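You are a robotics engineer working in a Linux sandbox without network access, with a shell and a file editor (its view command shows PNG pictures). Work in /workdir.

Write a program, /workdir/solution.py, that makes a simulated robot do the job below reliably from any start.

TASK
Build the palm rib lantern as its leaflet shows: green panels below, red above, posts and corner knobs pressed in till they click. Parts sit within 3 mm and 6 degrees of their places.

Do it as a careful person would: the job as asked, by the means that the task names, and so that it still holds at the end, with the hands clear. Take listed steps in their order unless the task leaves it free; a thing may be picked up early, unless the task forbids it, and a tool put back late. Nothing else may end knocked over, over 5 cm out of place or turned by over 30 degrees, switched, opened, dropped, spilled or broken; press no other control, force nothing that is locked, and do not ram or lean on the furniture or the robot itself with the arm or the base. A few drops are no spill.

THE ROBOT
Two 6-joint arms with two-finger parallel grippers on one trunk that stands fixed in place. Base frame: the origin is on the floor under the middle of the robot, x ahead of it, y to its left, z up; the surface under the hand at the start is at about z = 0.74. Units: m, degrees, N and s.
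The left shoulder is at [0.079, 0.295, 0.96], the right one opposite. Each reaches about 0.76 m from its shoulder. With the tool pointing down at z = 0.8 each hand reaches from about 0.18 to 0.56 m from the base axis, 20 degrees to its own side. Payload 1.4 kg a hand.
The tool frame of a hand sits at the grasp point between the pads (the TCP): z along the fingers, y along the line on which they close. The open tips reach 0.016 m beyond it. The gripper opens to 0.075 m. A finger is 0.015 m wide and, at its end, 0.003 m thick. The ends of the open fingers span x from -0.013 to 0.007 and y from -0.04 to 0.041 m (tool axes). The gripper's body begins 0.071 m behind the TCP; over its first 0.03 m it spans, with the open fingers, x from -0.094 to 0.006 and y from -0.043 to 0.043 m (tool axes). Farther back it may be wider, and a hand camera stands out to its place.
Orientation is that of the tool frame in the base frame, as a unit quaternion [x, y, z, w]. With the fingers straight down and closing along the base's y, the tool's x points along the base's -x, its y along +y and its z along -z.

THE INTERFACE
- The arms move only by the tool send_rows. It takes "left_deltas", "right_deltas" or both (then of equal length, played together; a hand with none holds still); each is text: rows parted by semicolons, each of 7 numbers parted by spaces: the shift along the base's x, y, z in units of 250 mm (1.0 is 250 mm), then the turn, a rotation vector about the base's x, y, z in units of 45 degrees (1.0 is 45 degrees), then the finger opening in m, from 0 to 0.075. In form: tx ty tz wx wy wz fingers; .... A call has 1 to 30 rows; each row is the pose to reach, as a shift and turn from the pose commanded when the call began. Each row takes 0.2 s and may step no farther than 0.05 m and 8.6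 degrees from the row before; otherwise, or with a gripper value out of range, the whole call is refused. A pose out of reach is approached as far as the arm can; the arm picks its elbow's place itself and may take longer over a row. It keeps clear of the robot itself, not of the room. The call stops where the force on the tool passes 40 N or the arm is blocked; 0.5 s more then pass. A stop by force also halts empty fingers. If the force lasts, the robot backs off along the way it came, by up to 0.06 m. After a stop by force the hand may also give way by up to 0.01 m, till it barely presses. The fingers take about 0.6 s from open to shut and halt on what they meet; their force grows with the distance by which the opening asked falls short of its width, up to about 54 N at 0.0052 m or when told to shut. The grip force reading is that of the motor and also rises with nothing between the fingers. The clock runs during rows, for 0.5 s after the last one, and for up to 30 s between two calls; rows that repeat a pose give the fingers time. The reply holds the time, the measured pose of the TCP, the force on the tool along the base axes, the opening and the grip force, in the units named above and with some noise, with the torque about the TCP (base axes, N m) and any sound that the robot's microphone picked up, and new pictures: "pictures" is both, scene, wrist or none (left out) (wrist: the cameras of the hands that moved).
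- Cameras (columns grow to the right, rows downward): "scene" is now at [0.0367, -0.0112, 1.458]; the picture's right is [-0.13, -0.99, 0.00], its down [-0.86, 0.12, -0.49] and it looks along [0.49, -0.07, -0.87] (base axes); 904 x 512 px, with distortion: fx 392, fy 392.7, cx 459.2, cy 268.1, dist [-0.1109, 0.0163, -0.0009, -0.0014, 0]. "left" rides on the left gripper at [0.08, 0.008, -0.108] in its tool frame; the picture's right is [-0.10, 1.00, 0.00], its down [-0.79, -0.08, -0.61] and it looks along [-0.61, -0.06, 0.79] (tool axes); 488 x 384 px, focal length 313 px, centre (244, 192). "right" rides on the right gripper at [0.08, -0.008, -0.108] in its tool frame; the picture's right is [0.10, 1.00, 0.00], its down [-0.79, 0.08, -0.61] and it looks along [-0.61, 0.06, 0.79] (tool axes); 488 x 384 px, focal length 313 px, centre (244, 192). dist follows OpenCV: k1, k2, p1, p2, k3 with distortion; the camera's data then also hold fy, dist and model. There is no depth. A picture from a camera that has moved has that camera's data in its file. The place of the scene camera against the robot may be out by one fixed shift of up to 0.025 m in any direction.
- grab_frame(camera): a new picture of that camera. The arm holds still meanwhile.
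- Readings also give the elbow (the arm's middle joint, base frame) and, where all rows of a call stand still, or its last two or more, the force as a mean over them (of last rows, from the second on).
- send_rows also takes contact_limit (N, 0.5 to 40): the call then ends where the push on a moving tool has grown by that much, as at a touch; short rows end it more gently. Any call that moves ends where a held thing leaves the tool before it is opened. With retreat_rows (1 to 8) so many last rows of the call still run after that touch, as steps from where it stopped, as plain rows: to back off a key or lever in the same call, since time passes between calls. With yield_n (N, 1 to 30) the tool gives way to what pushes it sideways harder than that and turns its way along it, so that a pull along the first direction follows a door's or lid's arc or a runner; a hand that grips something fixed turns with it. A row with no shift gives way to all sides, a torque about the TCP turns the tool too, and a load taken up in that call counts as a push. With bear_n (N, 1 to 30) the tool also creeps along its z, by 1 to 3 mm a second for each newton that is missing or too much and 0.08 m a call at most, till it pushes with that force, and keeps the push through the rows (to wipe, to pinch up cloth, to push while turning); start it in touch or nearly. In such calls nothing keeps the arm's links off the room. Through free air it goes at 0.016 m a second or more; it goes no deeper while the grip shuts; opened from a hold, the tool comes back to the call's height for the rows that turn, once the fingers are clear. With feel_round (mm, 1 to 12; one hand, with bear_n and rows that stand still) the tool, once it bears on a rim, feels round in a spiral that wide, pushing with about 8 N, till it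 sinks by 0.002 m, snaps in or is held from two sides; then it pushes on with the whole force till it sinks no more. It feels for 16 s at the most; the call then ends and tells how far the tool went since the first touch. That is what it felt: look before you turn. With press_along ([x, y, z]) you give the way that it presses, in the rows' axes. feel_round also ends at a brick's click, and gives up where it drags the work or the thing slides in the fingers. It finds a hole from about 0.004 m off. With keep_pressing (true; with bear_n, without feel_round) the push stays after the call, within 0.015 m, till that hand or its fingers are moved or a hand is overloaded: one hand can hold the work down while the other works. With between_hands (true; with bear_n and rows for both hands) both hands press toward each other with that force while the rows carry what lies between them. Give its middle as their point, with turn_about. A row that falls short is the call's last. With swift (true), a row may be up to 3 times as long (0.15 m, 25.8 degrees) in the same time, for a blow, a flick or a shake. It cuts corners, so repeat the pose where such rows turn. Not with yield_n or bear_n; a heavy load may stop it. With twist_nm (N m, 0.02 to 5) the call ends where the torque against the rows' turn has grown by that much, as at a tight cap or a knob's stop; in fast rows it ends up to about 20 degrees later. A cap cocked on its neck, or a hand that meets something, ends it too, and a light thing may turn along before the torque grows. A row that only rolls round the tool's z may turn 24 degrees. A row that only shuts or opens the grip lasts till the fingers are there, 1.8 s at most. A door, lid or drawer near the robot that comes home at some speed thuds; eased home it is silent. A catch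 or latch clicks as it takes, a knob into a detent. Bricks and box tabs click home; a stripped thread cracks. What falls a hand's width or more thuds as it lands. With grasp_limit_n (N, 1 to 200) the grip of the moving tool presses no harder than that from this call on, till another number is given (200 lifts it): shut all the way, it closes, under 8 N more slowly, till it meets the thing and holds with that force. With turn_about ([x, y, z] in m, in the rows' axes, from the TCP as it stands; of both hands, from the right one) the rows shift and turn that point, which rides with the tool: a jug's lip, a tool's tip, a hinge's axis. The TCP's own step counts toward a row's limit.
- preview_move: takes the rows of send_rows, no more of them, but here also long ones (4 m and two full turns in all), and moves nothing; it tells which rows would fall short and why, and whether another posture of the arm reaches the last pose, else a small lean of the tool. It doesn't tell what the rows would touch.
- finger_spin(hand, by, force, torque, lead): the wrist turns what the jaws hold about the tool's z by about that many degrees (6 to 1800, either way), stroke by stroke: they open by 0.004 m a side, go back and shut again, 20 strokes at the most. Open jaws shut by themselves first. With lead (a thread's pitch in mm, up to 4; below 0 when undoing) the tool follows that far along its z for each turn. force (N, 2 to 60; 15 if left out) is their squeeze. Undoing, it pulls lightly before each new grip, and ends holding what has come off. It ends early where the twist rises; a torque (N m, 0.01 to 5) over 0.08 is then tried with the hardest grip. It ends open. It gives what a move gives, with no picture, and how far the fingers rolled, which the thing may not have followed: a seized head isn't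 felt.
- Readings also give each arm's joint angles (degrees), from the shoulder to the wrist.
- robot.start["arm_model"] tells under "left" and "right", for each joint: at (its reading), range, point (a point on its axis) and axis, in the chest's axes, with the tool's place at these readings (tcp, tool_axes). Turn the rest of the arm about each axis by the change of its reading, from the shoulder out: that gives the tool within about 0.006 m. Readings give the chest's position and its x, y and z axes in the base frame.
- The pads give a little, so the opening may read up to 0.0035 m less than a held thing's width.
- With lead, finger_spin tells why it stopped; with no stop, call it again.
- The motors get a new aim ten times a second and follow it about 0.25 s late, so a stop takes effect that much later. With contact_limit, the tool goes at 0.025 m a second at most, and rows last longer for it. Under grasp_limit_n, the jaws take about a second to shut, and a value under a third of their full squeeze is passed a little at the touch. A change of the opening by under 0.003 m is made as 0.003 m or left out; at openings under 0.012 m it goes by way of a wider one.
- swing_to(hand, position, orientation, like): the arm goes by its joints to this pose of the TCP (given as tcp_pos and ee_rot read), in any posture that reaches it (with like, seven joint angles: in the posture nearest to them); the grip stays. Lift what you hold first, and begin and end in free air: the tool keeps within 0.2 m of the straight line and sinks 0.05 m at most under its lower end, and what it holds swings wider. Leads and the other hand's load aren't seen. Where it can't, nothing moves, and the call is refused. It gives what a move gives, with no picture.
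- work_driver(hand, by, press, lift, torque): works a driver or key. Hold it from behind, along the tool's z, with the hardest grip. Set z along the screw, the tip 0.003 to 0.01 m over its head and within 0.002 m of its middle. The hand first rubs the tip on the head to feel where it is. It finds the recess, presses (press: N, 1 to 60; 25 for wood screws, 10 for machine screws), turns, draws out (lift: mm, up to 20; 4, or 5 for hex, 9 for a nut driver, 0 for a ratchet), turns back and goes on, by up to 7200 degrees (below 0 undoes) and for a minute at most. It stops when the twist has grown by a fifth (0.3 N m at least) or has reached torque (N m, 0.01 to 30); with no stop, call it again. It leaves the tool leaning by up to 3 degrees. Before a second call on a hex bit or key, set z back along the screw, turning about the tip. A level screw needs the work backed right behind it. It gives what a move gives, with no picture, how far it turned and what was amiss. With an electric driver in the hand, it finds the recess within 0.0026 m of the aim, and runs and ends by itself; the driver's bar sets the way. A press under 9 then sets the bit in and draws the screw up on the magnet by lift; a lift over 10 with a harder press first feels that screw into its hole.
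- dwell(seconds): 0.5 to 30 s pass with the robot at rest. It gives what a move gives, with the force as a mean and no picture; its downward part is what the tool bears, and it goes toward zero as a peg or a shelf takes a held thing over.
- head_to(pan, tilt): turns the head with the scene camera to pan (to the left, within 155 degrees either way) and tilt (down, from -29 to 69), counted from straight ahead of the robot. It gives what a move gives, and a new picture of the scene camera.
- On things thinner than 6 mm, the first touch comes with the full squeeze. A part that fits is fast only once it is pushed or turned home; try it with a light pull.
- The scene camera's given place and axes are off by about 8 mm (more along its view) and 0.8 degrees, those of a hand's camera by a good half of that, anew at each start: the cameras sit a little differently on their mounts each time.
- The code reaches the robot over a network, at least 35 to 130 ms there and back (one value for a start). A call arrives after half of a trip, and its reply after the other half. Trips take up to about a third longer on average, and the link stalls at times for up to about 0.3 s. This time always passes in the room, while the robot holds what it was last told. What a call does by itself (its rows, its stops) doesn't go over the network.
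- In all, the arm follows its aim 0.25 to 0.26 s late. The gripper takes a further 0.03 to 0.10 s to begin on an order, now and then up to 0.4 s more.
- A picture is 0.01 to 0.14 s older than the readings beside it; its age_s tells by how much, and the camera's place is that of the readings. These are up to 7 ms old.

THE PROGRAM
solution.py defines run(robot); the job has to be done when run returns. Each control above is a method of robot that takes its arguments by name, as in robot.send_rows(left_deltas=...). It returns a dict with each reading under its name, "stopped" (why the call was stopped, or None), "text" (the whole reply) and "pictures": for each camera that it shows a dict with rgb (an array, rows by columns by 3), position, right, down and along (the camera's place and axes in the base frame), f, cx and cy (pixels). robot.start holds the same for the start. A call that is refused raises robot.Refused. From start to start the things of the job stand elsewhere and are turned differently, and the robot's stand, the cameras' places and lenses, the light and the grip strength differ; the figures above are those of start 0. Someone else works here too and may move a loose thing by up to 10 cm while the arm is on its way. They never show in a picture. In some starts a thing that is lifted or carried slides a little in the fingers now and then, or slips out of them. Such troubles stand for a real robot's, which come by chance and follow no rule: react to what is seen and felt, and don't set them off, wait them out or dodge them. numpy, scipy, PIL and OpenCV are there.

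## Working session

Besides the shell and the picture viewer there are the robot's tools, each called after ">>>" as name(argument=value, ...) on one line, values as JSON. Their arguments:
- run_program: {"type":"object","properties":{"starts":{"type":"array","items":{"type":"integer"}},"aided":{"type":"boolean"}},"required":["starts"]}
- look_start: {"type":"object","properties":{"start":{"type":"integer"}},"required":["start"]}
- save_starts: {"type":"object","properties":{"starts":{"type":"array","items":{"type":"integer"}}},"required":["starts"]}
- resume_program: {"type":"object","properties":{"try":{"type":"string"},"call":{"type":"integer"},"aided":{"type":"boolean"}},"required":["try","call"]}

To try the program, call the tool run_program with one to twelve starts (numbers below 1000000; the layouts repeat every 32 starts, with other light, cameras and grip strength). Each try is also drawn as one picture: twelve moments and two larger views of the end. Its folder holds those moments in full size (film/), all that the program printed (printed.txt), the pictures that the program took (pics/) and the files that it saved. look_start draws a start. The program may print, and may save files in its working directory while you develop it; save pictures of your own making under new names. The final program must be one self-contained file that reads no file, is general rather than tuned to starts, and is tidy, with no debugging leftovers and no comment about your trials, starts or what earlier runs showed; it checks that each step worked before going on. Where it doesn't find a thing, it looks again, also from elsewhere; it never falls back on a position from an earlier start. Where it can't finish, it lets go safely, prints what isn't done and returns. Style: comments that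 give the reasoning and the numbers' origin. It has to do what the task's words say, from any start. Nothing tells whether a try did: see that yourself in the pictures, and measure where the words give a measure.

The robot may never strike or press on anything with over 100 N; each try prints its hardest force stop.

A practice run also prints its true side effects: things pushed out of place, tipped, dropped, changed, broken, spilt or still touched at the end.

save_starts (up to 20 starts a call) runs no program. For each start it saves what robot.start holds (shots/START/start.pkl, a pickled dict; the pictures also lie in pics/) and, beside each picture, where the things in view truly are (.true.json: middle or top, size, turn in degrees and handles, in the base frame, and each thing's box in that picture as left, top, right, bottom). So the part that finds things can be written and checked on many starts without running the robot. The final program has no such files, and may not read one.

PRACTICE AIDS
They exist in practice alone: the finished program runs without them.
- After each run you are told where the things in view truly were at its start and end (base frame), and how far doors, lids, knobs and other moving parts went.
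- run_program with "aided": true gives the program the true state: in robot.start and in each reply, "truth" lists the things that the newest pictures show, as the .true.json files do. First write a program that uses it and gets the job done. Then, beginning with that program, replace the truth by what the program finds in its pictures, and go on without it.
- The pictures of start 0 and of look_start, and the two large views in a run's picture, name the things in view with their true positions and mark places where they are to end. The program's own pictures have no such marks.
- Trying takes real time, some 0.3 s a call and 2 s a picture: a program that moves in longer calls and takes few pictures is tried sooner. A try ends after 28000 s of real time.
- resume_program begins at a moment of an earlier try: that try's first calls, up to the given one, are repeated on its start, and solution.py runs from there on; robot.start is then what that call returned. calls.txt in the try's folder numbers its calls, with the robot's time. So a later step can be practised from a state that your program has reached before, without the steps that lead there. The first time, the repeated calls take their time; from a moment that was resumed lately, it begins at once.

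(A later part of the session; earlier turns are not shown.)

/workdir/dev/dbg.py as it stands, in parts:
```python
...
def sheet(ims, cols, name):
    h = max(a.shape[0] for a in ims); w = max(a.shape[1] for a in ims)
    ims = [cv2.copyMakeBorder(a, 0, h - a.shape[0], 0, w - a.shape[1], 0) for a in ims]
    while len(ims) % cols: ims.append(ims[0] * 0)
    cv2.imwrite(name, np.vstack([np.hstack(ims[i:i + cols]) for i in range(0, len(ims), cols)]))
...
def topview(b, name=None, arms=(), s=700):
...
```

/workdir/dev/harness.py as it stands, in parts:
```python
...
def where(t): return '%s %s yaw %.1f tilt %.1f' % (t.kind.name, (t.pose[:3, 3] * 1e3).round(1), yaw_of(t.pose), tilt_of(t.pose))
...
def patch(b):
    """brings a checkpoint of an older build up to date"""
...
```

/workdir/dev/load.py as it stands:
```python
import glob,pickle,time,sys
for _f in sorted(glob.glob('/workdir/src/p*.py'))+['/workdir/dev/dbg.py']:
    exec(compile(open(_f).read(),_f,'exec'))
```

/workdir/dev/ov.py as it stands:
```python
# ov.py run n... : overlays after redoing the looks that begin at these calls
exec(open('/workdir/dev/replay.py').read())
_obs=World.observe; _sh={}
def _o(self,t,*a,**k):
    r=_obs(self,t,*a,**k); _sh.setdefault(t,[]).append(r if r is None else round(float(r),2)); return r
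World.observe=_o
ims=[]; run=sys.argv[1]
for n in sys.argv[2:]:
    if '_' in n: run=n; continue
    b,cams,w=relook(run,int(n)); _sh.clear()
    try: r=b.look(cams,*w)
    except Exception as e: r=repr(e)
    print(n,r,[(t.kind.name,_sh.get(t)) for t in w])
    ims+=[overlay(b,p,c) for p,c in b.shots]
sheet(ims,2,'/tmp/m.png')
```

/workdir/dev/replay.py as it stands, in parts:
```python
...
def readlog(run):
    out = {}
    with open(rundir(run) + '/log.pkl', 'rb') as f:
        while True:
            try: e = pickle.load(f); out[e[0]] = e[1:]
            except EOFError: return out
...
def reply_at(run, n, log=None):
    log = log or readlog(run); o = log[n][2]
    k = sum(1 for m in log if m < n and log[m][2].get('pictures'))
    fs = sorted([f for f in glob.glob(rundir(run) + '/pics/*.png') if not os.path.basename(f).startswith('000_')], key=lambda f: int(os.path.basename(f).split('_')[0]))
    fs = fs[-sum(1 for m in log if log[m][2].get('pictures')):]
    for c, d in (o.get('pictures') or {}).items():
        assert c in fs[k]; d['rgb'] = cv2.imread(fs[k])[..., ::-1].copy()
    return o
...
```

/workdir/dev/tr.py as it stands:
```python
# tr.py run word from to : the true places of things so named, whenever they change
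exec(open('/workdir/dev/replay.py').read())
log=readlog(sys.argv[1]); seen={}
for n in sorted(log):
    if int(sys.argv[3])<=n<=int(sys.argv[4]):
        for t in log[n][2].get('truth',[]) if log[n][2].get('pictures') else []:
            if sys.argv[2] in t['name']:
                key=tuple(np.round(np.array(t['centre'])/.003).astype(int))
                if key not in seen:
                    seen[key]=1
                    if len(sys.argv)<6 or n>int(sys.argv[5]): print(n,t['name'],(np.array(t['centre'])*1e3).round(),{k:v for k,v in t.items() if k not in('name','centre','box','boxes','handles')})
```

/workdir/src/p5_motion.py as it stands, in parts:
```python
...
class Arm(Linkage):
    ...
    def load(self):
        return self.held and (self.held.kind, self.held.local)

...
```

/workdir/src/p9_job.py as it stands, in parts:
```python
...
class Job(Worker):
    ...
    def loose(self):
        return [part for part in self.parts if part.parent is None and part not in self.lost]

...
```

>>> run_program(starts=[64,66,67,68,69,70,72,75,77,79,81,82], aided=true)

```text
start 64: the program ran to its end; ended at 2306 s after 768 calls; force stops 0; side effects: none; picture: runs/039_start64/film.png
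truly, at the start (base frame, m): lantern base middle [0.534, 0.07, 0.752], turned 92.0 degrees; candle cup middle [0.294, 0.237, 0.751], turned 137.0 degrees; battery candle middle [0.288, 0.161, 0.771], turned -117.0 degrees; green woven panel middle [0.385, 0.419, 0.776], turned -90.0 degrees; green woven panel middle [0.435, 0.291, 0.776], turned -90.0 degrees; green woven panel middle [0.535, 0.419, 0.776], turned -90.0 degrees; green woven panel middle [0.485, 0.291, 0.776], turned -90.0 degrees; red woven panel middle [0.435, 0.419, 0.776], turned -90.0 degrees; red woven panel middle [0.385, 0.291, 0.776], turned -90.0 degrees; red woven panel middle [0.485, 0.419, 0.776], turned -90.0 degrees; red woven panel middle [0.535, 0.291, 0.776], turned -90.0 degrees; top frame middle [0.416, -0.385, 0.745], turned -151.0 degrees; lantern roof middle [0.38, -0.051, 0.765], turned -97.0 degrees; grooved post middle [0.55, -0.085, 0.829], turned -90.0 degrees; corner knob middle [0.324, -0.148, 0.752], turned -127.0 degrees; grooved post middle [0.55, -0.135, 0.829], turned -90.0 degrees
truly, at the end (base frame, m): lantern base middle [0.351, 0.007, 0.752], turned 92.0 degrees; battery candle middle [0.351, 0.007, 0.791], turned -132.0 degrees; green woven panel middle [0.292, 0.005, 0.794], turned 92.0 degrees; green woven panel middle [0.349, 0.065, 0.794], turned 1.0 degrees; red woven panel middle [0.349, 0.064, 0.854], turned 1.0 degrees; red woven panel middle [0.293, 0.005, 0.854], turned -88.0 degrees; top frame middle [0.351, 0.006, 0.891], turned -89.0 degrees; lantern roof middle [0.351, 0.006, 0.913], turned -89.0 degrees; corner knob middle [0.41, -0.05, 0.908], turned -113.0 degrees; grooved post middle [0.407, 0.066, 0.829], turned 1.0 degrees; corner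 knob middle [0.294, -0.053, 0.908], turned -143.0 degrees; grooved post middle [0.294, -0.053, 0.829], turned 1.0 degrees; corner knob middle [0.407, 0.066, 0.908], turned -88.0 degrees; grooved post middle [0.291, 0.063, 0.829], turned 1.0 degrees; corner knob middle [0.291, 0.063, 0.908], turned 3.0 degrees

start 66: the program ran to its end; ended at 2480 s after 815 calls; force stops 0; side effects: none; picture: runs/039_start66/film.png
truly, at the start (base frame, m): lantern base middle [0.561, 0.137, 0.752], turned -172.0 degrees; candle cup middle [0.381, 0.232, 0.751], turned 104.0 degrees; battery candle middle [0.517, -0.238, 0.771], turned 69.0 degrees; green woven panel middle [0.435, 0.419, 0.776], turned -90.0 degrees; green woven panel middle [0.485, 0.291, 0.776], turned -90.0 degrees; green woven panel middle [0.585, 0.419, 0.776], turned -90.0 degrees; green woven panel middle [0.535, 0.291, 0.776], turned -90.0 degrees; red woven panel middle [0.485, 0.419, 0.776], turned -90.0 degrees; red woven panel middle [0.435, 0.291, 0.776], turned -90.0 degrees; red woven panel middle [0.535, 0.419, 0.776], turned -90.0 degrees; red woven panel middle [0.585, 0.291, 0.776], turned -90.0 degrees; top frame middle [0.395, -0.188, 0.745], turned 174.0 degrees; lantern roof middle [0.57, -0.331, 0.765], turned -77.0 degrees; grooved post middle [0.6, -0.085, 0.829], turned -90.0 degrees; corner knob middle [0.513, -0.11, 0.752], turned 40.0 degrees; grooved post middle [0.6, -0.135, 0.829], turned -90.0 degrees
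truly, at the end (base frame, m): lantern base middle [0.356, 0.016, 0.752], turned 180.0 degrees; green woven panel middle [0.298, 0.016, 0.794], turned 90.0 degrees; green woven panel middle [0.357, 0.074, 0.794], turned 0.0 degrees; red woven panel middle [0.357, 0.074, 0.854], turned 179.0 degrees; red woven panel middle [0.298, 0.016, 0.854], turned -90.0 degrees; top frame middle [0.356, 0.016, 0.891], turned -90.0 degrees; lantern roof middle [0.355, 0.017, 0.913], turned 0.0 degrees; grooved post middle [0.299, 0.074, 0.829], turned -90.0 degrees; corner knob middle [0.414, -0.042, 0.908], turned 41.0 degrees; grooved post middle [0.415, 0.074, 0.829], turned -90.0 degrees; corner knob middle [0.299, 0.074, 0.908], turned -40.0 degrees; grooved post middle [0.298, -0.042, 0.829], turned 0.0 degrees; corner knob middle [0.415, 0.074, 0.908], turned 52.0 degrees; corner knob middle [0.298, -0.042, 0.908], turned 109.0 degrees

start 67: the program ran to its end; ended at 2468 s after 827 calls; force stops 0; side effects: none; picture: runs/039_start67/film.png
truly, at the start (base frame, m): lantern base middle [0.491, 0.18, 0.752], turned -90.0 degrees; candle cup middle [0.641, 0.194, 0.751], turned -81.0 degrees; battery candle middle [0.368, 0.188, 0.771], turned 141.0 degrees; green woven panel middle [0.435, 0.469, 0.776], turned -90.0 degrees; green woven panel middle [0.485, 0.341, 0.776], turned -90.0 degrees; green woven panel middle [0.585, 0.469, 0.776], turned -90.0 degrees; green woven panel middle [0.535, 0.341, 0.776], turned -90.0 degrees; red woven panel middle [0.485, 0.469, 0.776], turned -90.0 degrees; red woven panel middle [0.435, 0.341, 0.776], turned -90.0 degrees; red woven panel middle [0.535, 0.469, 0.776], turned -90.0 degrees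; red woven panel middle [0.585, 0.341, 0.776], turned -90.0 degrees; top frame middle [0.385, -0.206, 0.745], turned -77.0 degrees; lantern roof middle [0.371, -0.036, 0.765], turned -82.0 degrees; grooved post middle [0.6, -0.035, 0.829], turned -90.0 degrees; corner knob middle [0.549, -0.028, 0.752], turned 155.0 degrees; grooved post middle [0.6, -0.085, 0.829], turned -90.0 degrees
truly, at the end (base frame, m): lantern base middle [0.358, 0.008, 0.752], turned -90.0 degrees; green woven panel middle [0.3, 0.008, 0.794], turned 90.0 degrees; green woven panel middle [0.359, 0.066, 0.794], turned 180.0 degrees; red woven panel middle [0.359, 0.066, 0.854], turned 180.0 degrees; red woven panel middle [0.3, 0.008, 0.854], turned 90.0 degrees; top frame middle [0.358, 0.009, 0.891], turned 0.0 degrees; lantern roof middle [0.358, 0.009, 0.913], turned 0.0 degrees; grooved post middle [0.3, 0.067, 0.829], turned 180.0 degrees; corner knob middle [0.3, 0.067, 0.908], turned -149.0 degrees; grooved post middle [0.3, -0.049, 0.829], turned 0.0 degrees; corner knob middle [0.3, -0.049, 0.908], turned 116.0 degrees; corner knob middle [0.416, -0.05, 0.908], turned 170.0 degrees; grooved post middle [0.416, 0.066, 0.829], turned -90.0 degrees; corner knob middle [0.416, 0.066, 0.908], turned -128.0 degrees

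start 68: the program ran to its end; ended at 2614 s after 882 calls; force stops 0; side effects: none; picture: runs/039_start68/film.png
truly, at the start (base frame, m): lantern base middle [0.569, 0.162, 0.752], turned -109.0 degrees; candle cup middle [0.353, 0.392, 0.751], turned 122.0 degrees; battery candle middle [0.362, 0.318, 0.771], turned -32.0 degrees; green woven panel middle [0.435, 0.469, 0.776], turned -90.0 degrees; green woven panel middle [0.485, 0.341, 0.776], turned -90.0 degrees; green woven panel middle [0.585, 0.469, 0.776], turned -90.0 degrees; green woven panel middle [0.535, 0.341, 0.776], turned -90.0 degrees; red woven panel middle [0.485, 0.469, 0.776], turned -90.0 degrees; red woven panel middle [0.435, 0.341, 0.776], turned -90.0 degrees; red woven panel middle [0.535, 0.469, 0.776], turned -90.0 degrees; red woven panel middle [0.585, 0.341, 0.776], turned -90.0 degrees; top frame middle [0.426, -0.299, 0.745], turned 20.0 degrees; lantern roof middle [0.383, 0.113, 0.765], turned 137.0 degrees; grooved post middle [0.6, -0.035, 0.829], turned -90.0 degrees; corner knob middle [0.31, -0.037, 0.752], turned 113.0 degrees; grooved post middle [0.6, -0.085, 0.829], turned -90.0 degrees
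truly, at the end (base frame, m): lantern base middle [0.358, -0.009, 0.752], turned -89.0 degrees; battery candle middle [0.358, -0.009, 0.791], turned -77.0 degrees; green woven panel middle [0.416, -0.009, 0.794], turned 91.0 degrees; green woven panel middle [0.359, -0.067, 0.794], turned -179.0 degrees; green woven panel middle [0.3, -0.01, 0.794], turned 91.0 degrees; green woven panel middle [0.357, 0.048, 0.794], turned -179.0 degrees; red woven panel middle [0.357, 0.049, 0.854], turned -179.0 degrees; red woven panel middle [0.416, -0.009, 0.854], turned 91.0 degrees; red woven panel middle [0.359, -0.068, 0.854], turned -179.0 degrees; red woven panel middle [0.3, -0.01, 0.854], turned 91.0 degrees; top frame middle [0.358, -0.009, 0.891], turned 91.0 degrees; lantern roof middle [0.358, -0.008, 0.913], turned 91.0 degrees; grooved post middle [0.299, 0.048, 0.829], turned -88.0 degrees; corner knob middle [0.301, -0.068, 0.908], turned 128.0 degrees; grooved post middle [0.415, 0.049, 0.829], turned -90.0 degrees; corner knob middle [0.299, 0.048, 0.908], turned -131.0 degrees

start 69: the program ran to its end; ended at 2286 s after 784 calls; force stops 0; side effects: none; picture: runs/039_start69/film.png
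truly, at the start (base frame, m): lantern base middle [0.447, -0.006, 0.752], turned -89.0 degrees; candle cup middle [0.237, 0.328, 0.751], turned 85.0 degrees; battery candle middle [0.419, -0.12, 0.771], turned -2.0 degrees; green woven panel middle [0.335, 0.319, 0.776], turned -90.0 degrees; green woven panel middle [0.385, 0.191, 0.776], turned -90.0 degrees; green woven panel middle [0.485, 0.319, 0.776], turned -90.0 degrees; green woven panel middle [0.435, 0.191, 0.776], turned -90.0 degrees; red woven panel middle [0.385, 0.319, 0.776], turned -90.0 degrees; red woven panel middle [0.335, 0.191, 0.776], turned -90.0 degrees; red woven panel middle [0.435, 0.319, 0.776], turned -90.0 degrees; red woven panel middle [0.485, 0.191, 0.776], turned -90.0 degrees; top frame middle [0.318, -0.424, 0.745], turned 17.0 degrees; lantern roof middle [0.283, -0.066, 0.765], turned -44.0 degrees; grooved post middle [0.5, -0.185, 0.829], turned -90.0 degrees; corner knob middle [0.541, -0.456, 0.752], turned -150.0 degrees; grooved post middle [0.5, -0.235, 0.829], turned -90.0 degrees
truly, at the end (base frame, m): lantern base middle [0.338, 0.006, 0.752], turned -90.0 degrees; green woven panel middle [0.338, 0.063, 0.794], turned 180.0 degrees; green woven panel middle [0.28, 0.006, 0.794], turned 90.0 degrees; red woven panel middle [0.339, 0.064, 0.854], turned -180.0 degrees; red woven panel middle [0.28, 0.006, 0.854], turned 90.0 degrees; top frame middle [0.338, 0.006, 0.891], turned 90.0 degrees; lantern roof middle [0.338, 0.006, 0.913], turned 0.0 degrees; corner knob middle [0.396, -0.052, 0.908], turned -104.0 degrees; grooved post middle [0.397, 0.064, 0.829], turned 0.0 degrees; corner knob middle [0.28, -0.052, 0.908], turned -140.0 degrees; grooved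 post middle [0.28, -0.052, 0.829], turned 0.0 degrees; corner knob middle [0.281, 0.064, 0.908], turned -96.0 degrees; grooved post middle [0.281, 0.064, 0.829], turned 0.0 degrees; corner knob middle [0.397, 0.064, 0.908], turned 21.0 degrees

start 70: the program ran to its end; ended at 2404 s after 805 calls; force stops 0; side effects: none; picture: runs/039_start70/film.png
truly, at the start (base frame, m): lantern base middle [0.54, -0.062, 0.752], turned -90.0 degrees; candle cup middle [0.326, -0.018, 0.751], turned 0.0 degrees; battery candle middle [0.263, -0.013, 0.771], turned -114.0 degrees; green woven panel middle [0.385, 0.269, 0.776], turned -90.0 degrees; green woven panel middle [0.435, 0.141, 0.776], turned -90.0 degrees; green woven panel middle [0.535, 0.269, 0.776], turned -90.0 degrees; green woven panel middle [0.485, 0.141, 0.776], turned -90.0 degrees; red woven panel middle [0.435, 0.269, 0.776], turned -90.0 degrees; red woven panel middle [0.385, 0.141, 0.776], turned -90.0 degrees; red woven panel middle [0.485, 0.269, 0.776], turned -90.0 degrees; red woven panel middle [0.535, 0.141, 0.776], turned -90.0 degrees; top frame middle [0.37, -0.398, 0.745], turned 123.0 degrees; lantern roof middle [0.319, -0.175, 0.765], turned -112.0 degrees; grooved post middle [0.55, -0.235, 0.829], turned -90.0 degrees; corner knob middle [0.444, 0.053, 0.752], turned 60.0 degrees; grooved post middle [0.55, -0.285, 0.829], turned -90.0 degrees
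truly, at the end (base frame, m): lantern base middle [0.353, -0.029, 0.752], turned -90.0 degrees; battery candle middle [0.353, -0.029, 0.791], turned -101.0 degrees; green woven panel middle [0.353, -0.087, 0.794], turned 0.0 degrees; green woven panel middle [0.41, -0.029, 0.794], turned -90.0 degrees; green woven panel middle [0.295, -0.029, 0.794], turned -89.0 degrees; red woven panel middle [0.354, -0.087, 0.854], turned 0.0 degrees; red woven panel middle [0.411, -0.029, 0.854], turned -90.0 degrees; red woven panel middle [0.295, -0.029, 0.854], turned -90.0 degrees; red woven panel middle [0.353, 0.029, 0.854], turned 0.0 degrees; top frame middle [0.353, -0.029, 0.891], turned -180.0 degrees; lantern roof middle [0.353, -0.029, 0.913], turned -89.0 degrees; grooved post middle [0.411, 0.029, 0.829], turned -90.0 degrees; corner knob middle [0.411, 0.029, 0.908], turned 104.0 degrees; grooved post middle [0.411, -0.087, 0.829], turned -89.0 degrees; corner knob middle [0.295, 0.029, 0.908], turned -97.0 degrees; grooved post middle [0.295, 0.029, 0.829], turned 1.0 degrees

start 72: the program ran to its end; ended at 2473 s after 828 calls; force stops 0; side effects: none; picture: runs/039_start72/film.png
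truly, at the start (base frame, m): lantern base middle [0.518, 0.055, 0.752], turned 101.0 degrees; candle cup middle [0.373, 0.199, 0.751], turned 166.0 degrees; battery candle middle [0.636, -0.077, 0.771], turned 179.0 degrees; green woven panel middle [0.435, 0.369, 0.776], turned -90.0 degrees; green woven panel middle [0.485, 0.241, 0.776], turned -90.0 degrees; green woven panel middle [0.585, 0.369, 0.776], turned -90.0 degrees; green woven panel middle [0.535, 0.241, 0.776], turned -90.0 degrees; red woven panel middle [0.485, 0.369, 0.776], turned -90.0 degrees; red woven panel middle [0.435, 0.241, 0.776], turned -90.0 degrees; red woven panel middle [0.535, 0.369, 0.776], turned -90.0 degrees; red woven panel middle [0.585, 0.241, 0.776], turned -90.0 degrees; top frame middle [0.366, -0.368, 0.745], turned -173.0 degrees; lantern roof middle [0.412, -0.171, 0.765], turned -163.0 degrees; grooved post middle [0.6, -0.135, 0.829], turned -90.0 degrees; corner knob middle [0.655, -0.008, 0.752], turned 19.0 degrees; grooved post middle [0.6, -0.185, 0.829], turned -90.0 degrees
truly, at the end (base frame, m): lantern base middle [0.363, 0.007, 0.752], turned 92.0 degrees; battery candle middle [0.362, 0.006, 0.791], turned -125.0 degrees; green woven panel middle [0.361, 0.065, 0.794], turned -178.0 degrees; green woven panel middle [0.421, 0.008, 0.794], turned -89.0 degrees; green woven panel middle [0.305, 0.005, 0.794], turned 91.0 degrees; green woven panel middle [0.365, -0.051, 0.794], turned 2.0 degrees; red woven panel middle [0.365, -0.051, 0.854], turned -178.0 degrees; red woven panel middle [0.421, 0.008, 0.854], turned -88.0 degrees; red woven panel middle [0.361, 0.064, 0.854], turned -179.0 degrees; red woven panel middle [0.305, 0.006, 0.854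], turned -89.0 degrees; top frame middle [0.363, 0.007, 0.891], turned -88.0 degrees; lantern roof middle [0.363, 0.007, 0.913], turned -178.0 degrees; grooved post middle [0.307, -0.053, 0.829], turned -89.0 degrees; corner knob middle [0.304, 0.063, 0.908], turned 50.0 degrees; grooved post middle [0.304, 0.063, 0.829], turned 1.0 degrees; corner knob middle [0.423, -0.05, 0.908], turned 92.0 degrees

start 75: the program ran to its end; ended at 2287 s after 765 calls; force stops 0; side effects: none; picture: runs/039_start75/film.png
truly, at the start (base frame, m): lantern base middle [0.504, 0.01, 0.752], turned 18.0 degrees; candle cup middle [0.413, -0.176, 0.751], turned -12.0 degrees; battery candle middle [0.351, 0.104, 0.771], turned -91.0 degrees; green woven panel middle [0.385, 0.369, 0.776], turned -90.0 degrees; green woven panel middle [0.435, 0.241, 0.776], turned -90.0 degrees; green woven panel middle [0.535, 0.369, 0.776], turned -90.0 degrees; green woven panel middle [0.485, 0.241, 0.776], turned -90.0 degrees; red woven panel middle [0.435, 0.369, 0.776], turned -90.0 degrees; red woven panel middle [0.385, 0.241, 0.776], turned -90.0 degrees; red woven panel middle [0.485, 0.369, 0.776], turned -90.0 degrees; red woven panel middle [0.535, 0.241, 0.776], turned -90.0 degrees; top frame middle [0.365, -0.351, 0.745], turned 32.0 degrees; lantern roof middle [0.334, -0.063, 0.765], turned -106.0 degrees; grooved post middle [0.55, -0.135, 0.829], turned -90.0 degrees; corner knob middle [0.582, 0.169, 0.752], turned -50.0 degrees; grooved post middle [0.55, -0.185, 0.829], turned -90.0 degrees
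truly, at the end (base frame, m): lantern base middle [0.342, -0.026, 0.752], turned 2.0 degrees; green woven panel middle [0.343, -0.084, 0.794], turned -179.0 degrees; green woven panel middle [0.284, -0.028, 0.794], turned 92.0 degrees; red woven panel middle [0.344, -0.084, 0.854], turned -178.0 degrees; red woven panel middle [0.4, -0.024, 0.854], turned -88.0 degrees; red woven panel middle [0.34, 0.033, 0.854], turned -178.0 degrees; red woven panel middle [0.283, -0.028, 0.854], turned -88.0 degrees; top frame middle [0.341, -0.025, 0.891], turned 92.0 degrees; lantern roof middle [0.341, -0.025, 0.913], turned -178.0 degrees; grooved post middle [0.401, -0.082, 0.829], turned -87.0 degrees; corner knob middle [0.285, -0.085, 0.908], turned -92.0 degrees; grooved post middle [0.398, 0.034, 0.829], turned -89.0 degrees; corner knob middle [0.398, 0.034, 0.908], turned -64.0 degrees; grooved post middle [0.285, -0.085, 0.829], turned -88.0 degrees; corner knob middle [0.401, -0.082, 0.908], turned 128.0 degrees; grooved post middle [0.282, 0.031, 0.829], turned 2.0 degrees

start 77: the program ran to its end; ended at 2474 s after 857 calls; force stops 0; side effects: none; picture: runs/039_start77/film.png
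truly, at the start (base frame, m): lantern base middle [0.481, 0.12, 0.752], turned -11.0 degrees; candle cup middle [0.242, 0.143, 0.751], turned -157.0 degrees; battery candle middle [0.268, 0.294, 0.771], turned -3.0 degrees; green woven panel middle [0.335, 0.419, 0.776], turned -90.0 degrees; green woven panel middle [0.385, 0.291, 0.776], turned -90.0 degrees; green woven panel middle [0.485, 0.419, 0.776], turned -90.0 degrees; green woven panel middle [0.435, 0.291, 0.776], turned -90.0 degrees; red woven panel middle [0.385, 0.419, 0.776], turned -90.0 degrees; red woven panel middle [0.335, 0.291, 0.776], turned -90.0 degrees; red woven panel middle [0.435, 0.419, 0.776], turned -90.0 degrees; red woven panel middle [0.485, 0.291, 0.776], turned -90.0 degrees; top frame middle [0.372, -0.225, 0.745], turned -10.0 degrees; lantern roof middle [0.276, -0.063, 0.765], turned 179.0 degrees; grooved post middle [0.5, -0.085, 0.829], turned -90.0 degrees; corner knob middle [0.381, -0.021, 0.752], turned 23.0 degrees; grooved post middle [0.5, -0.135, 0.829], turned -90.0 degrees
truly, at the end (base frame, m): lantern base middle [0.354, 0.006, 0.752], turned 1.0 degrees; green woven panel middle [0.354, 0.064, 0.794], turned 1.0 degrees; green woven panel middle [0.296, 0.005, 0.794], turned -89.0 degrees; red woven panel middle [0.353, 0.064, 0.854], turned 1.0 degrees; red woven panel middle [0.297, 0.006, 0.854], turned 91.0 degrees; top frame middle [0.354, 0.006, 0.891], turned 91.0 degrees; lantern roof middle [0.355, 0.005, 0.913], turned -179.0 degrees; corner knob middle [0.297, -0.053, 0.908], turned 24.0 degrees; grooved post middle [0.411, 0.065, 0.829], turned 1.0 degrees; corner knob middle [0.411, 0.065, 0.908], turned 77.0 degrees; grooved post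 middle [0.297, -0.053, 0.829], turned 1.0 degrees; corner knob middle [0.413, -0.051, 0.908], turned 20.0 degrees; grooved post middle [0.295, 0.063, 0.829], turned 1.0 degrees; corner knob middle [0.295, 0.063, 0.908], turned -52.0 degrees

start 79: the program ran to its end; ended at 2267 s after 725 calls; force stops 0; side effects: none; picture: runs/039_start79/film.png
truly, at the start (base frame, m): lantern base middle [0.401, -0.026, 0.752], turned 92.0 degrees; candle cup middle [0.249, -0.25, 0.751], turned 156.0 degrees; battery candle middle [0.284, 0.166, 0.771], turned 10.0 degrees; green woven panel middle [0.335, 0.269, 0.776], turned -90.0 degrees; green woven panel middle [0.385, 0.141, 0.776], turned -90.0 degrees; green woven panel middle [0.485, 0.269, 0.776], turned -90.0 degrees; green woven panel middle [0.435, 0.141, 0.776], turned -90.0 degrees; red woven panel middle [0.385, 0.269, 0.776], turned -90.0 degrees; red woven panel middle [0.335, 0.141, 0.776], turned -90.0 degrees; red woven panel middle [0.435, 0.269, 0.776], turned -90.0 degrees; red woven panel middle [0.485, 0.141, 0.776], turned -90.0 degrees; top frame middle [0.365, -0.463, 0.745], turned 46.0 degrees; lantern roof middle [0.349, -0.189, 0.765], turned 4.0 degrees; grooved post middle [0.5, -0.235, 0.829], turned -90.0 degrees; corner knob middle [0.355, -0.267, 0.752], turned 167.0 degrees; grooved post middle [0.5, -0.285, 0.829], turned -90.0 degrees
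truly, at the end (base frame, m): lantern base middle [0.361, -0.025, 0.752], turned 92.0 degrees; battery candle middle [0.361, -0.025, 0.791], turned -18.0 degrees; green woven panel middle [0.363, -0.083, 0.794], turned -178.0 degrees; green woven panel middle [0.303, -0.028, 0.794], turned -88.0 degrees; green woven panel middle [0.419, -0.023, 0.794], turned -88.0 degrees; red woven panel middle [0.358, 0.033, 0.854], turned 2.0 degrees; red woven panel middle [0.419, -0.023, 0.854], turned -88.0 degrees; red woven panel middle [0.303, -0.027, 0.854], turned -87.0 degrees; red woven panel middle [0.363, -0.083, 0.854], turned 2.0 degrees; top frame middle [0.361, -0.026, 0.891], turned -178.0 degrees; lantern roof middle [0.349, -0.189, 0.765], turned 4.0 degrees; grooved post middle [0.421, -0.081, 0.829], turned -88.0 degrees; corner knob middle [0.417, 0.035, 0.908], turned -147.0 degrees; grooved post middle [0.417, 0.035, 0.829], turned -88.0 degrees; corner knob middle [0.305, -0.085, 0.908], turned 126.0 degrees; grooved post middle [0.305, -0.085, 0.829], turned -88.0 degrees

start 81: the program ran to its end; ended at 2329 s after 768 calls; force stops 0; side effects: none; picture: runs/039_start81/film.png
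truly, at the start (base frame, m): lantern base middle [0.459, 0.114, 0.752], turned -92.0 degrees; candle cup middle [0.58, 0.074, 0.751], turned 88.0 degrees; battery candle middle [0.278, 0.392, 0.771], turned -43.0 degrees; green woven panel middle [0.385, 0.419, 0.776], turned -90.0 degrees; green woven panel middle [0.435, 0.291, 0.776], turned -90.0 degrees; green woven panel middle [0.535, 0.419, 0.776], turned -90.0 degrees; green woven panel middle [0.485, 0.291, 0.776], turned -90.0 degrees; red woven panel middle [0.435, 0.419, 0.776], turned -90.0 degrees; red woven panel middle [0.385, 0.291, 0.776], turned -90.0 degrees; red woven panel middle [0.485, 0.419, 0.776], turned -90.0 degrees; red woven panel middle [0.535, 0.291, 0.776], turned -90.0 degrees; top frame middle [0.342, -0.271, 0.745], turned -19.0 degrees; lantern roof middle [0.36, -0.084, 0.765], turned -85.0 degrees; grooved post middle [0.55, -0.085, 0.829], turned -90.0 degrees; corner knob middle [0.472, -0.281, 0.752], turned 172.0 degrees; grooved post middle [0.55, -0.135, 0.829], turned -90.0 degrees
truly, at the end (base frame, m): lantern base middle [0.344, 0.004, 0.752], turned -89.0 degrees; green woven panel middle [0.286, 0.003, 0.794], turned 91.0 degrees; green woven panel middle [0.343, 0.062, 0.794], turned 1.0 degrees; red woven panel middle [0.343, 0.063, 0.854], turned 1.0 degrees; red woven panel middle [0.285, 0.003, 0.854], turned -89.0 degrees; top frame middle [0.343, 0.004, 0.891], turned 91.0 degrees; lantern roof middle [0.343, 0.004, 0.913], turned 1.0 degrees; grooved post middle [0.285, 0.062, 0.829], turned 1.0 degrees; corner knob middle [0.286, -0.054, 0.908], turned -143.0 degrees; corner knob middle [0.401, 0.063, 0.908], turned -176.0 degrees; grooved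 post middle [0.401, 0.063, 0.829], turned 1.0 degrees; corner knob middle [0.402, -0.053, 0.908], turned 119.0 degrees; grooved post middle [0.286, -0.054, 0.829], turned 1.0 degrees; corner knob middle [0.285, 0.062, 0.908], turned -19.0 degrees

start 82: the program ran to its end; ended at 2258 s after 740 calls; force stops 0; side effects: none; picture: runs/039_start82/film.png
truly, at the start (base frame, m): lantern base middle [0.366, -0.033, 0.752], turned -87.0 degrees; candle cup middle [0.491, 0.067, 0.751], turned -155.0 degrees; battery candle middle [0.393, -0.147, 0.771], turned -94.0 degrees; green woven panel middle [0.285, 0.269, 0.776], turned -90.0 degrees; green woven panel middle [0.335, 0.141, 0.776], turned -90.0 degrees; green woven panel middle [0.435, 0.269, 0.776], turned -90.0 degrees; green woven panel middle [0.385, 0.141, 0.776], turned -90.0 degrees; red woven panel middle [0.335, 0.269, 0.776], turned -90.0 degrees; red woven panel middle [0.285, 0.141, 0.776], turned -90.0 degrees; red woven panel middle [0.385, 0.269, 0.776], turned -90.0 degrees; red woven panel middle [0.435, 0.141, 0.776], turned -90.0 degrees; top frame middle [0.286, -0.494, 0.745], turned 75.0 degrees; lantern roof middle [0.283, -0.25, 0.765], turned 48.0 degrees; grooved post middle [0.45, -0.235, 0.829], turned -90.0 degrees; corner knob middle [0.47, -0.18, 0.752], turned 57.0 degrees; grooved post middle [0.45, -0.285, 0.829], turned -90.0 degrees
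truly, at the end (base frame, m): lantern base middle [0.333, -0.02, 0.752], turned -90.0 degrees; green woven panel middle [0.333, -0.077, 0.794], turned -179.0 degrees; green woven panel middle [0.275, -0.02, 0.794], turned -90.0 degrees; red woven panel middle [0.332, 0.038, 0.854], turned 0.0 degrees; red woven panel middle [0.333, -0.078, 0.854], turned 0.0 degrees; red woven panel middle [0.275, -0.02, 0.854], turned -90.0 degrees; red woven panel middle [0.391, -0.02, 0.854], turned -90.0 degrees; top frame middle [0.333, -0.02, 0.891], turned -180.0 degrees; lantern roof middle [0.333, -0.02, 0.913], turned 0.0 degrees; grooved post middle [0.391, -0.078, 0.829], turned -89.0 degrees; corner knob middle [0.391, -0.078, 0.908], turned 26.0 degrees; grooved post middle [0.39, 0.038, 0.829], turned -90.0 degrees; corner knob middle [0.275, -0.078, 0.908], turned -21.0 degrees; grooved post middle [0.275, -0.078, 0.829], turned -89.0 degrees; corner knob middle [0.39, 0.038, 0.908], turned 121.0 degrees; grooved post middle [0.274, 0.038, 0.829], turned 0.0 degrees
```

```bash
cd /workdir; for d in runs/039_*; do echo "== $d: $(grep -cE PECK $d/dev.txt) pecks"; grep -E 'Trouble|stopped|hangs|lost:|GAVE|Not done|built|robot.s body' $d/dev.txt | cut -c1-170 | uniq -c | head -14; done
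```

```text
== runs/039_start64: 3 pecks
      1 The lantern is built.
== runs/039_start66: 5 pecks
      1 Trouble: the base is not where it was.
      1 The lantern is built.
== runs/039_start67: 3 pecks
      1 The lantern is built.
== runs/039_start68: 0 pecks
      1 Trouble: the green panel is not where it was.
      1 Trouble: the top frame has been moved.
      1 The lantern is built.
== runs/039_start69: 2 pecks
      1 The lantern is built.
== runs/039_start70: 2 pecks
      1 The lantern is built.
== runs/039_start72: 5 pecks
      1 Trouble: the candle is not where it was.
      1 The lantern is built.
== runs/039_start75: 4 pecks
      1 Not done: a green panel seems to stand 6 mm too high.
== runs/039_start77: 0 pecks
      1 The lantern is built.
== runs/039_start79: 3 pecks
      1 Trouble: the knob has been moved.
      6 Trouble: no knob can be reached.
      1 GAVE UP no headway with the knob
      1 Not done: 1 x knob not put in; 1 x roof not put in.
== runs/039_start81: 0 pecks
      1 The lantern is built.
== runs/039_start82: 0 pecks
      8   lost: ['knob']
      1    #703 send_rows {'stopped': 'stopped in row 6 (right hand): the held thing left the tool; the commanded pose is now the measured one'}
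      1 Trouble: the fingers stand 0 mm apart, so do not hold the roof.
      1 The lantern is built.
```

```bash
cd /workdir; export OMP_NUM_THREADS=1 OPENBLAS_NUM_THREADS=1; grep -n -B4 -A16 'knob has been moved' runs/039_start79/dev.txt | cut -c1-200; grep -E '^== .*knob' runs/039_start79/dev.txt; tail -12 runs/039_start79/dev.txt | cut -c1-200; python3 dev/tr.py 039_start79 knob 0 800 | awk '{print $1,$4,$5,$6,$7}' | tr '\n' ';'
```

```text
246-   done, off seat [ 0. -0.  0.  0.  0.  0.]
247-== #662 t=2046 real=2274 wait=2119 cpu=85 knob right cost 0.1 pitch 10 drop 0 from 542,-404 to 294,-87
248-  look #664 right | knob [1.0] [ 0.6  0.2  0.3 -0.1 -0.1 -0.1]
249-  look #666 right | knob [0.0, 1.0, 0.0, 1.0] [-32.8  -3.    0.1  -0.1   0.1  -0.1]
250:Trouble: the knob has been moved.
251-== #670 t=2060 real=2288 wait=2132 cpu=87 knob right cost 1.0 pitch 20 drop 0 from 559,-144 to 294,-87
252-  look #672 right | knob [1.0] [-0.2 -0.1 -0.1 -0.   0.1 -0. ]
253-  look #674 right | knob [1.0] [ 0.2 -0.3 -0.2  0.   0.  -0. ]
254-  look #676 right | knob [1.0] [ 0.   0.2  0.  -0.  -0.   0.1]
255-  look #683 right left | knob [0.78, 1.0, 0.95, 1.0, 0.8, 1.0, 0.81, 1.0, 0.69, 1.0, 0.47, 0.18, 0.03, 0.07, 0.03, 0.46, 0.73, 1.0, 0.73, 1.0, 0.65, 1.0, 0.75, 1.0, 0.57, 0.95, 0.04, 0.18, 0.33, 0
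256-  look #689 right left | knob [0.82, 1.0, 0.75, 1.0, 0.89, 1.0, 0.63, 1.0, 0.42, 0.93, 0.13, 0.2, 0.07, 0.26, None, 0.42] [-0.1 -0.1  0.1 -0.1  1.2  0. ] | base [0.99, None] [ 0.2 -0.6  0.1 -0.  -
257-     lower #692 to 8.0 push 0.0 circle 0 -> [-0.01  0.58  7.23 -0.05 -0.05 -0.25] F [-0.4, 0.0, 0.3] op 19.8 gf 55.0
258-     lower #693 to 0.0 push 0.0 circle 0 -> [ 0.13 -0.09  1.74 -0.09 -0.16 -0.27] F [-0.8, -0.4, 1.2] op 19.8 gf 55.0
259-     lower #694 to 0.0 push 2.5 circle 0 -> [ 0.02  0.45  0.96 -0.18  0.   -0.18] F [-1.3, 0.3, 3.0] op 19.8 gf 55.0
260-   #696 send_rows {'heard': 'snap'}
261-   done, off seat [-0.  0.  0.  0.  0.  0.]
262-  look #704 right | knob [0.71, 0.68] [ 0.3  0.8 -0.3 -0.1 -0.  -0.1]
263-Trouble: no knob can be reached.
264-  look #708 right | knob [None] None
265-Trouble: no knob can be reached.
266-  look #712 right | knob [None] None
== #600 t=1853 real=2004 wait=1855 cpu=80 knob right cost 0.2 pitch 10 drop 0 from 438,-192 to 411,-84
== #630 t=1944 real=2138 wait=1986 cpu=82 knob right cost 0.3 pitch 15 drop 0 from 341,-270 to 407,31
== #662 t=2046 real=2274 wait=2119 cpu=85 knob right cost 0.1 pitch 10 drop 0 from 542,-404 to 294,-87
== #670 t=2060 real=2288 wait=2132 cpu=87 knob right cost 1.0 pitch 20 drop 0 from 559,-144 to 294,-87
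  look #708 right | knob [None] None
Trouble: no knob can be reached.
  look #712 right | knob [None] None
Trouble: no knob can be reached.
  look #716 right | knob [None] None
Trouble: no knob can be reached.
  look #720 right | knob [1.0] [-1.5 -1.1  0.1 -0.  -0.2 -0.2]
Trouble: no knob can be reached.
  look #724 right | knob [0.65, 0.71] [ 1.7 -0.3 -0.3  0.   0.1  0.8]
Trouble: no knob can be reached.
GAVE UP no headway with the knob
Not done: 1 x knob not put in; 1 x roof not put in.
3 [ 355. -267. 752.];614 [ 572. -140. 752.];643 [417. 34. 941.] {'size':;646 [416. 36. 927.] {'size':;662 [417. 35. 908.] {'size':;683 [307. -86. 939.] {'size':;689 [304. -85. 926.] {'size':;702 [305. -85. 908.] {'size':;
```

```bash
cd /workdir; grep -n -B5 -A8 'green panel is not where' runs/039_start68/dev.txt | cut -c1-240; grep -n 'off seat' runs/039_start75/dev.txt | sed -n 8,14p | cut -c1-120
```

```text
149-     lower #418 to 8.0 push 0.0 circle 0 -> [-0.21 -0.12  8.19 -0.13 -0.1  -0.19] F [1.4, -1.8, 0.3] op 5.0 gf 52.7
150-  look #422 left right | base [0.96, 0.97] [-0.1 -0.4  0.  -0.   0.1 -0.1] | green panel [None, 0.66, None, 0.68, None, 0.7, None, 0.66, None, 0.34, None, 0.47, None, 0.46, None, 0.48] [-0.5 -0.3 -0.1  0.1 -0.2 -0.1]
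151-   done, off seat [-0.32  0.06 -0.17  0.11 -0.24  0.02]
152-== #427 t=1233 real=1303 wait=1166 cpu=67 green panel left cost 2.8 pitch 20 drop 8 from 534,335 to 354,46
153-  look #429 left | green panel [0.38, 0.35, 0.34, 0.3] False
154:Trouble: the green panel is not where it was.
155-== #433 t=1244 real=1312 wait=1175 cpu=68 green panel left cost 2.8 pitch 20 drop 8 from 534,335 to 354,46
156-  look #435 left | green panel [0.55, 0.39] [ 1.   0.2  0.5 -0.1 -0.1 -0. ]
157-  look #437 left | green panel [0.54, 0.53] [ 0.2  0.1  0.   0.  -0.  -0.1]
158-  look #439 left | green panel [0.6, 0.56] [ 0.3  0.1  0.1  0.3 -0.1 -0.1]
159-  look #446 left right | green panel [0.89, 0.84, 0.85, 0.84, 0.91, 0.84, 0.7, 0.37, 0.72, 0.65, 0.57, 0.3, 0.67, 0.31, 0.46, 0.38] [ 0.8  0.2 -0.4  0.  -0.2 -0.2] | base [1.0, 1.0] [-0.5  0.3  0.   0.1  0.  -0.1]
160-  look #449 left right | green panel [0.8, 0.79, 0.77, 0.81, 0.68, 0.77, 0.62, 0.57, 0.61, 0.55, 0.66, 0.79, 0.38, 0.39, 0.32, 0.35] [-0.   0.2  0.3  0.1 -0.2  0.1] | base [1.0, 0.97] [-0.4  0.6 -0.1  0.1  0.1 -0. ]
161-     lower #453 to 140.0 push 0.0 circle 0 -> [ -0.05  -0.38 140.08   0.04   0.04  -0.14] F [0.4, -1.8, 1.1] op 5.0 gf 52.6
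162-     lower #454 to 130.0 push 0.0 circle 0 -> [ -0.34   0.01 130.26  -0.01   0.16   0.21] F [0.3, 0.1, -0.8] op 5.0 gf 53.3
100:   done, off seat [-0. -0.  0.  0.  0.  0.]
115:   done, off seat [-0.03  0.12 -0.97 -0.26 -0.08 -0.08]
130:   done, off seat [-0.15 -0.16 -0.26  0.25  0.06  0.13]
145:   done, off seat [ 0.01  0.06 -0.69  0.1   0.02 -0.  ]
160:   done, off seat [ 0.11 -0.3   6.32 -0.29  0.02 -0.13]
175:   done, off seat [-0.07  0.22 -0.58  0.46  0.08  0.13]
190:   done, off seat [ 0.68 -0.06 -0.49 -0.11 -0.08  0.21]
```

```bash
cd /workdir; export OMP_NUM_THREADS=1 OPENBLAS_NUM_THREADS=1; python3 dev/ov.py 039_start79 664 666 704 720; python3 - <<'E'
exec(open('/workdir/dev/replay.py').read())
b=patch(load(glob.glob('/workdir/runs/039_start79/ck_*_end.pkl')[0],Fake))
print([where(t) for t in b.loose()]); topview(b,'/tmp/t.png')
im=cv2.imread('/tmp/m.png'); im=cv2.resize(im,None,fx=.6,fy=.6,interpolation=cv2.INTER_AREA)
log=readlog('039_start79'); n=max(k for k in log if 'scene' in (log[k][2].get('pictures') or {})); sc=reply_at('039_start79',n,log)['pictures']['scene']['rgb'][...,::-1]
sheet([im,np.vstack([cv2.imread('/tmp/t.png')[130:560,:904],sc])],2,'/tmp/m.png')
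E
```

```text
664 [True] [('knob', [1.0])]
666 [True] [('knob', [0.0, 1.0, 0.0, 1.0])]
704 [True] [('knob', [0.71, 0.68])]
720 [True] [('knob', [1.0])]
['base [350.7 -27.9 739.3] yaw 1.5 tilt 0.0', 'panel rack [403.2 201.2 739.5] yaw -0.8 tilt 0.1', 'post rack [ 486.7 -314.5  739.9] yaw -0.7 tilt 0.2', 'roof [ 338.1 -191.8  740. ] yaw 3.6 tilt 0.0', 'knob [ 509.9 -406.3  740. ] yaw 0.5 tilt 0.0']
```

View /tmp/m.png

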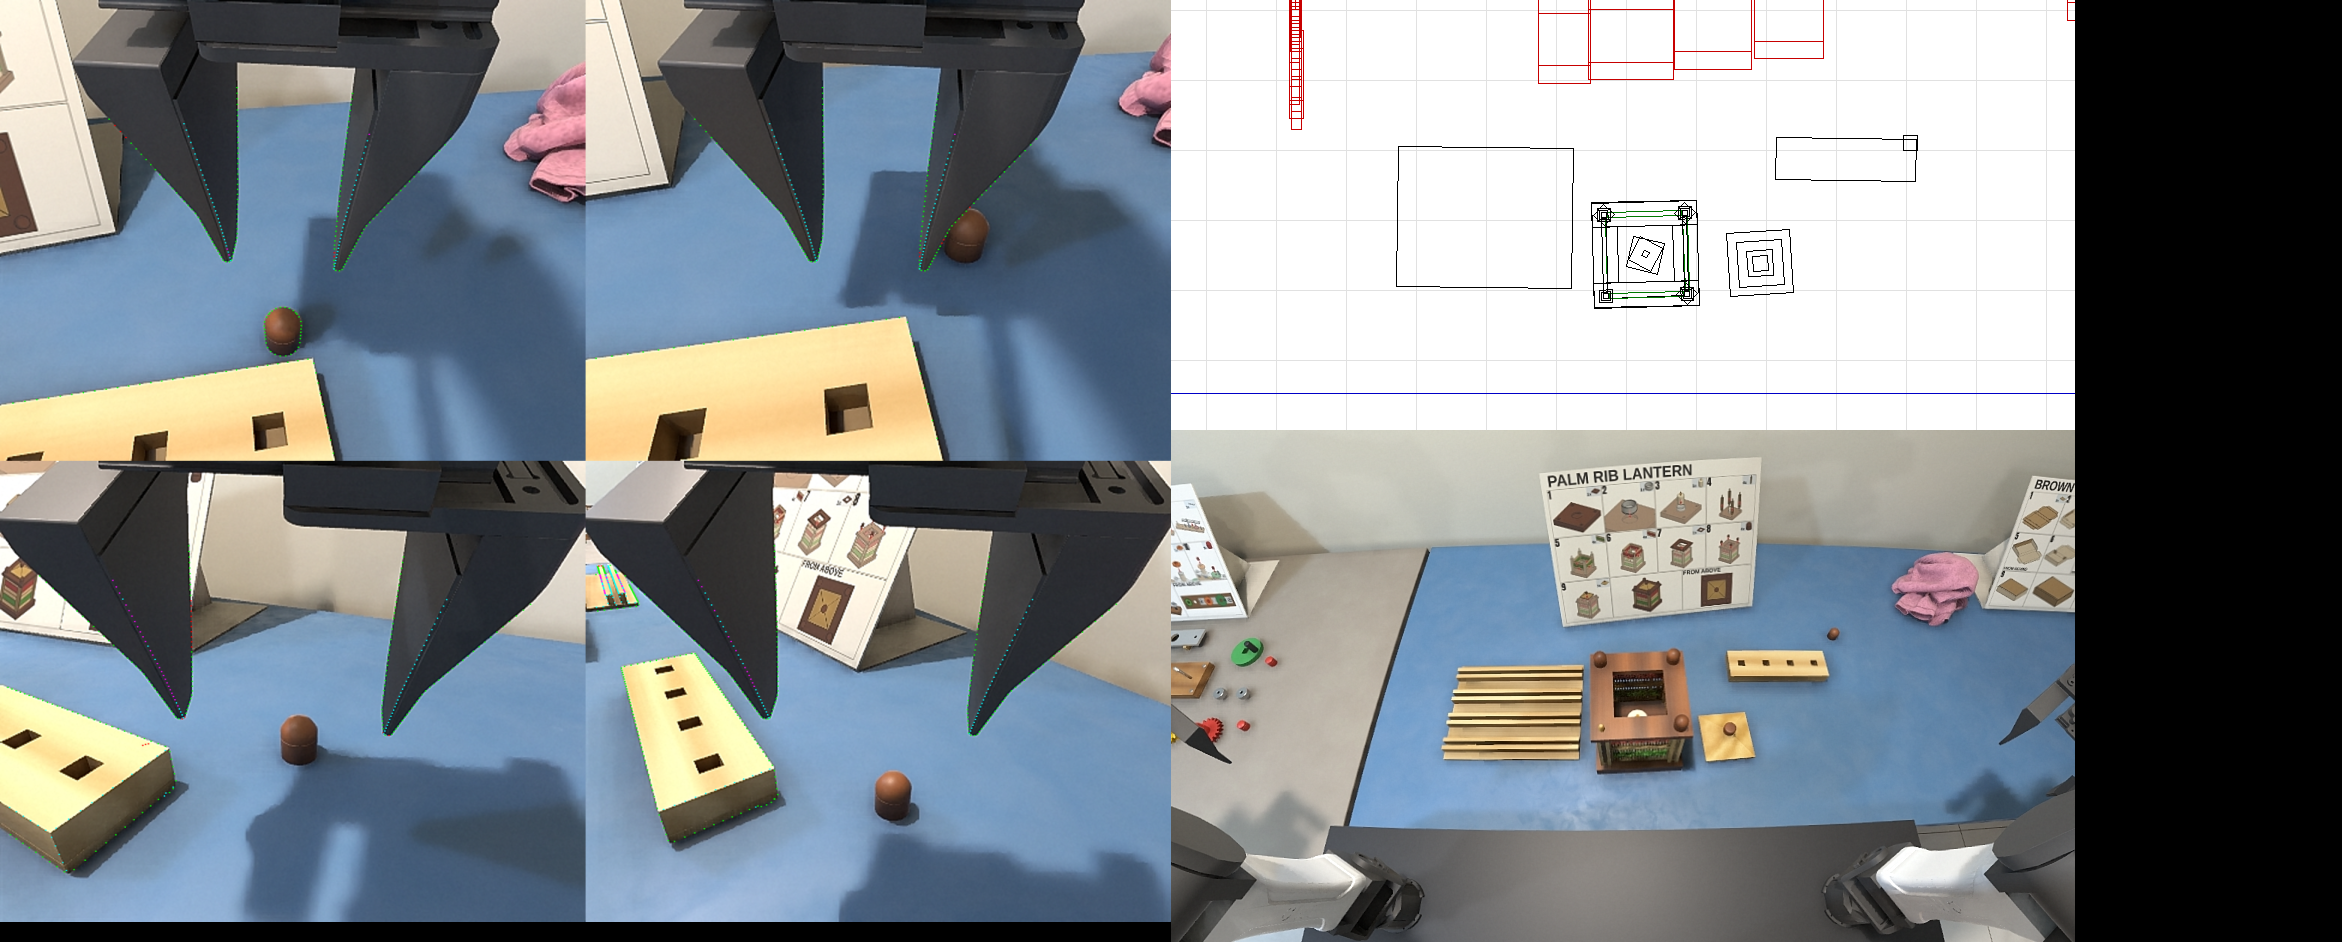

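```bash
cd /workdir; export OMP_NUM_THREADS=1 OPENBLAS_NUM_THREADS=1; sed -n 146,160p runs/039_start75/dev.txt | cut -c1-330; n=$(sed -n 159p runs/039_start75/dev.txt | grep -oP '#\K\d+'); python3 dev/ov.py 039_start68 429 435 039_start75 $n; python3 -c "
import cv2; im=cv2.imread('/tmp/m.png'); cv2.imwrite('/tmp/m.png',cv2.resize(im,None,fx=.85,fy=.85,interpolation=cv2.INTER_AREA))"
```

```text
== #386 t=1149 real=1223 wait=1099 cpu=58 green panel left cost 2.7 pitch 20 drop 8 from 543,369 to 290,-25
  look #388 left | green panel [0.86] [-0.8 -0.5 -0.  -0.5  0.1 -0.1]
  look #390 left | green panel [0.97] [-0.5  0.1 -0.1  0.1  0.2 -0.1]
  look #392 left | green panel [0.88] [-0.5  0.1 -0.1  0.   0.1 -0. ]
  look #399 left right | green panel [0.94, 0.86, 0.95, 0.86, 0.9, 0.83, 0.87, 0.84, 0.83, 0.36, 0.88, 0.42, 0.92, 0.4, 0.53, 0.5] [-0.1 -0.  -0.2 -0.   0.2 -0.1] | base [None, 1.0] [ 0.5  0.6  0.1  0.1 -0.1 -0.1]
  look #403 left right | green panel [0.96, 0.95] [ 0.1  0.  -0.   0.1 -0.  -0. ] | base [None, 1.0] [-0.   0.7  0.   0.2 -0.  -0.1]
     lower #408 to 140.0 push 0.0 circle 0 -> [ -1.53  -0.13 139.46  -0.01  -0.03  -0.06] F [-4.4, 3.2, -2.6] op 5.0 gf 58.0
     lower #409 to 130.0 push 0.0 circle 0 -> [ -0.51  -0.03 130.39   0.02  -0.13   0.19] F [-3.1, 4.9, -2.4] op 5.0 gf 57.4
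     lower #410 to 120.0 push 0.0 circle 0 -> [ -0.13   0.21 120.1    0.17   0.03   0.22] F [1.9, -1.1, 1.0] op 5.0 gf 57.7
     lower #411 to 110.0 push 0.0 circle 0 -> [ -0.57   1.38 110.24  -0.01   0.21   0.26] F [2.8, -4.0, 2.0] op 5.0 gf 58.0
     lower #412 to 80.0 push 0.0 circle 0 -> [-0.45 -0.36 80.79  0.08  0.04 -0.22] F [-1.5, 3.4, -0.9] op 5.0 gf 58.1
     lower #413 to 45.0 push 0.0 circle 0 -> [-0.34 -0.1  45.51 -0.01 -0.05 -0.15] F [-1.1, 0.7, -0.1] op 5.0 gf 58.1
     lower #414 to 8.0 push 0.0 circle 0 -> [-0.78  0.36  8.36  0.16  0.12 -0.21] F [-0.1, -0.6, 0.9] op 5.0 gf 58.2
  look #418 left right | base [None, 1.0, None, 1.0] [-0.3  0.5 -0.3  0.2 -0.  -0.1] | green panel [None, 0.55, None, 0.71, None, 0.66, None, 0.15, None, 0.26, None, 0.26, None, 0.35, None, 0.36, None, 0.53, None, 0.73, None, 0.77, None, 0.27, None, 0.28, None, 0.26, None, 0.32, None, 0.42] [-0.4 -0.6  6.  -0.3  0.2 -0.2]
   done, off seat [ 0.11 -0.3   6.32 -0.29  0.02 -0.13]
429 [False] [('green panel', [0.38, 0.35, 0.34, 0.3])]
435 [True] [('green panel', [0.55, 0.39])]
418 [True, True] [('base', [None, 1.0, None, 1.0]), ('green panel', [None, 0.55, None, 0.71, None, 0.66, None, 0.15, None, 0.26, None, 0.26, None, 0.35, None, 0.36, None, 0.53, None, 0.73, None, 0.77, None, 0.27, None, 0.28, None, 0.26, None, 0.32, None, 0.42])]
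```

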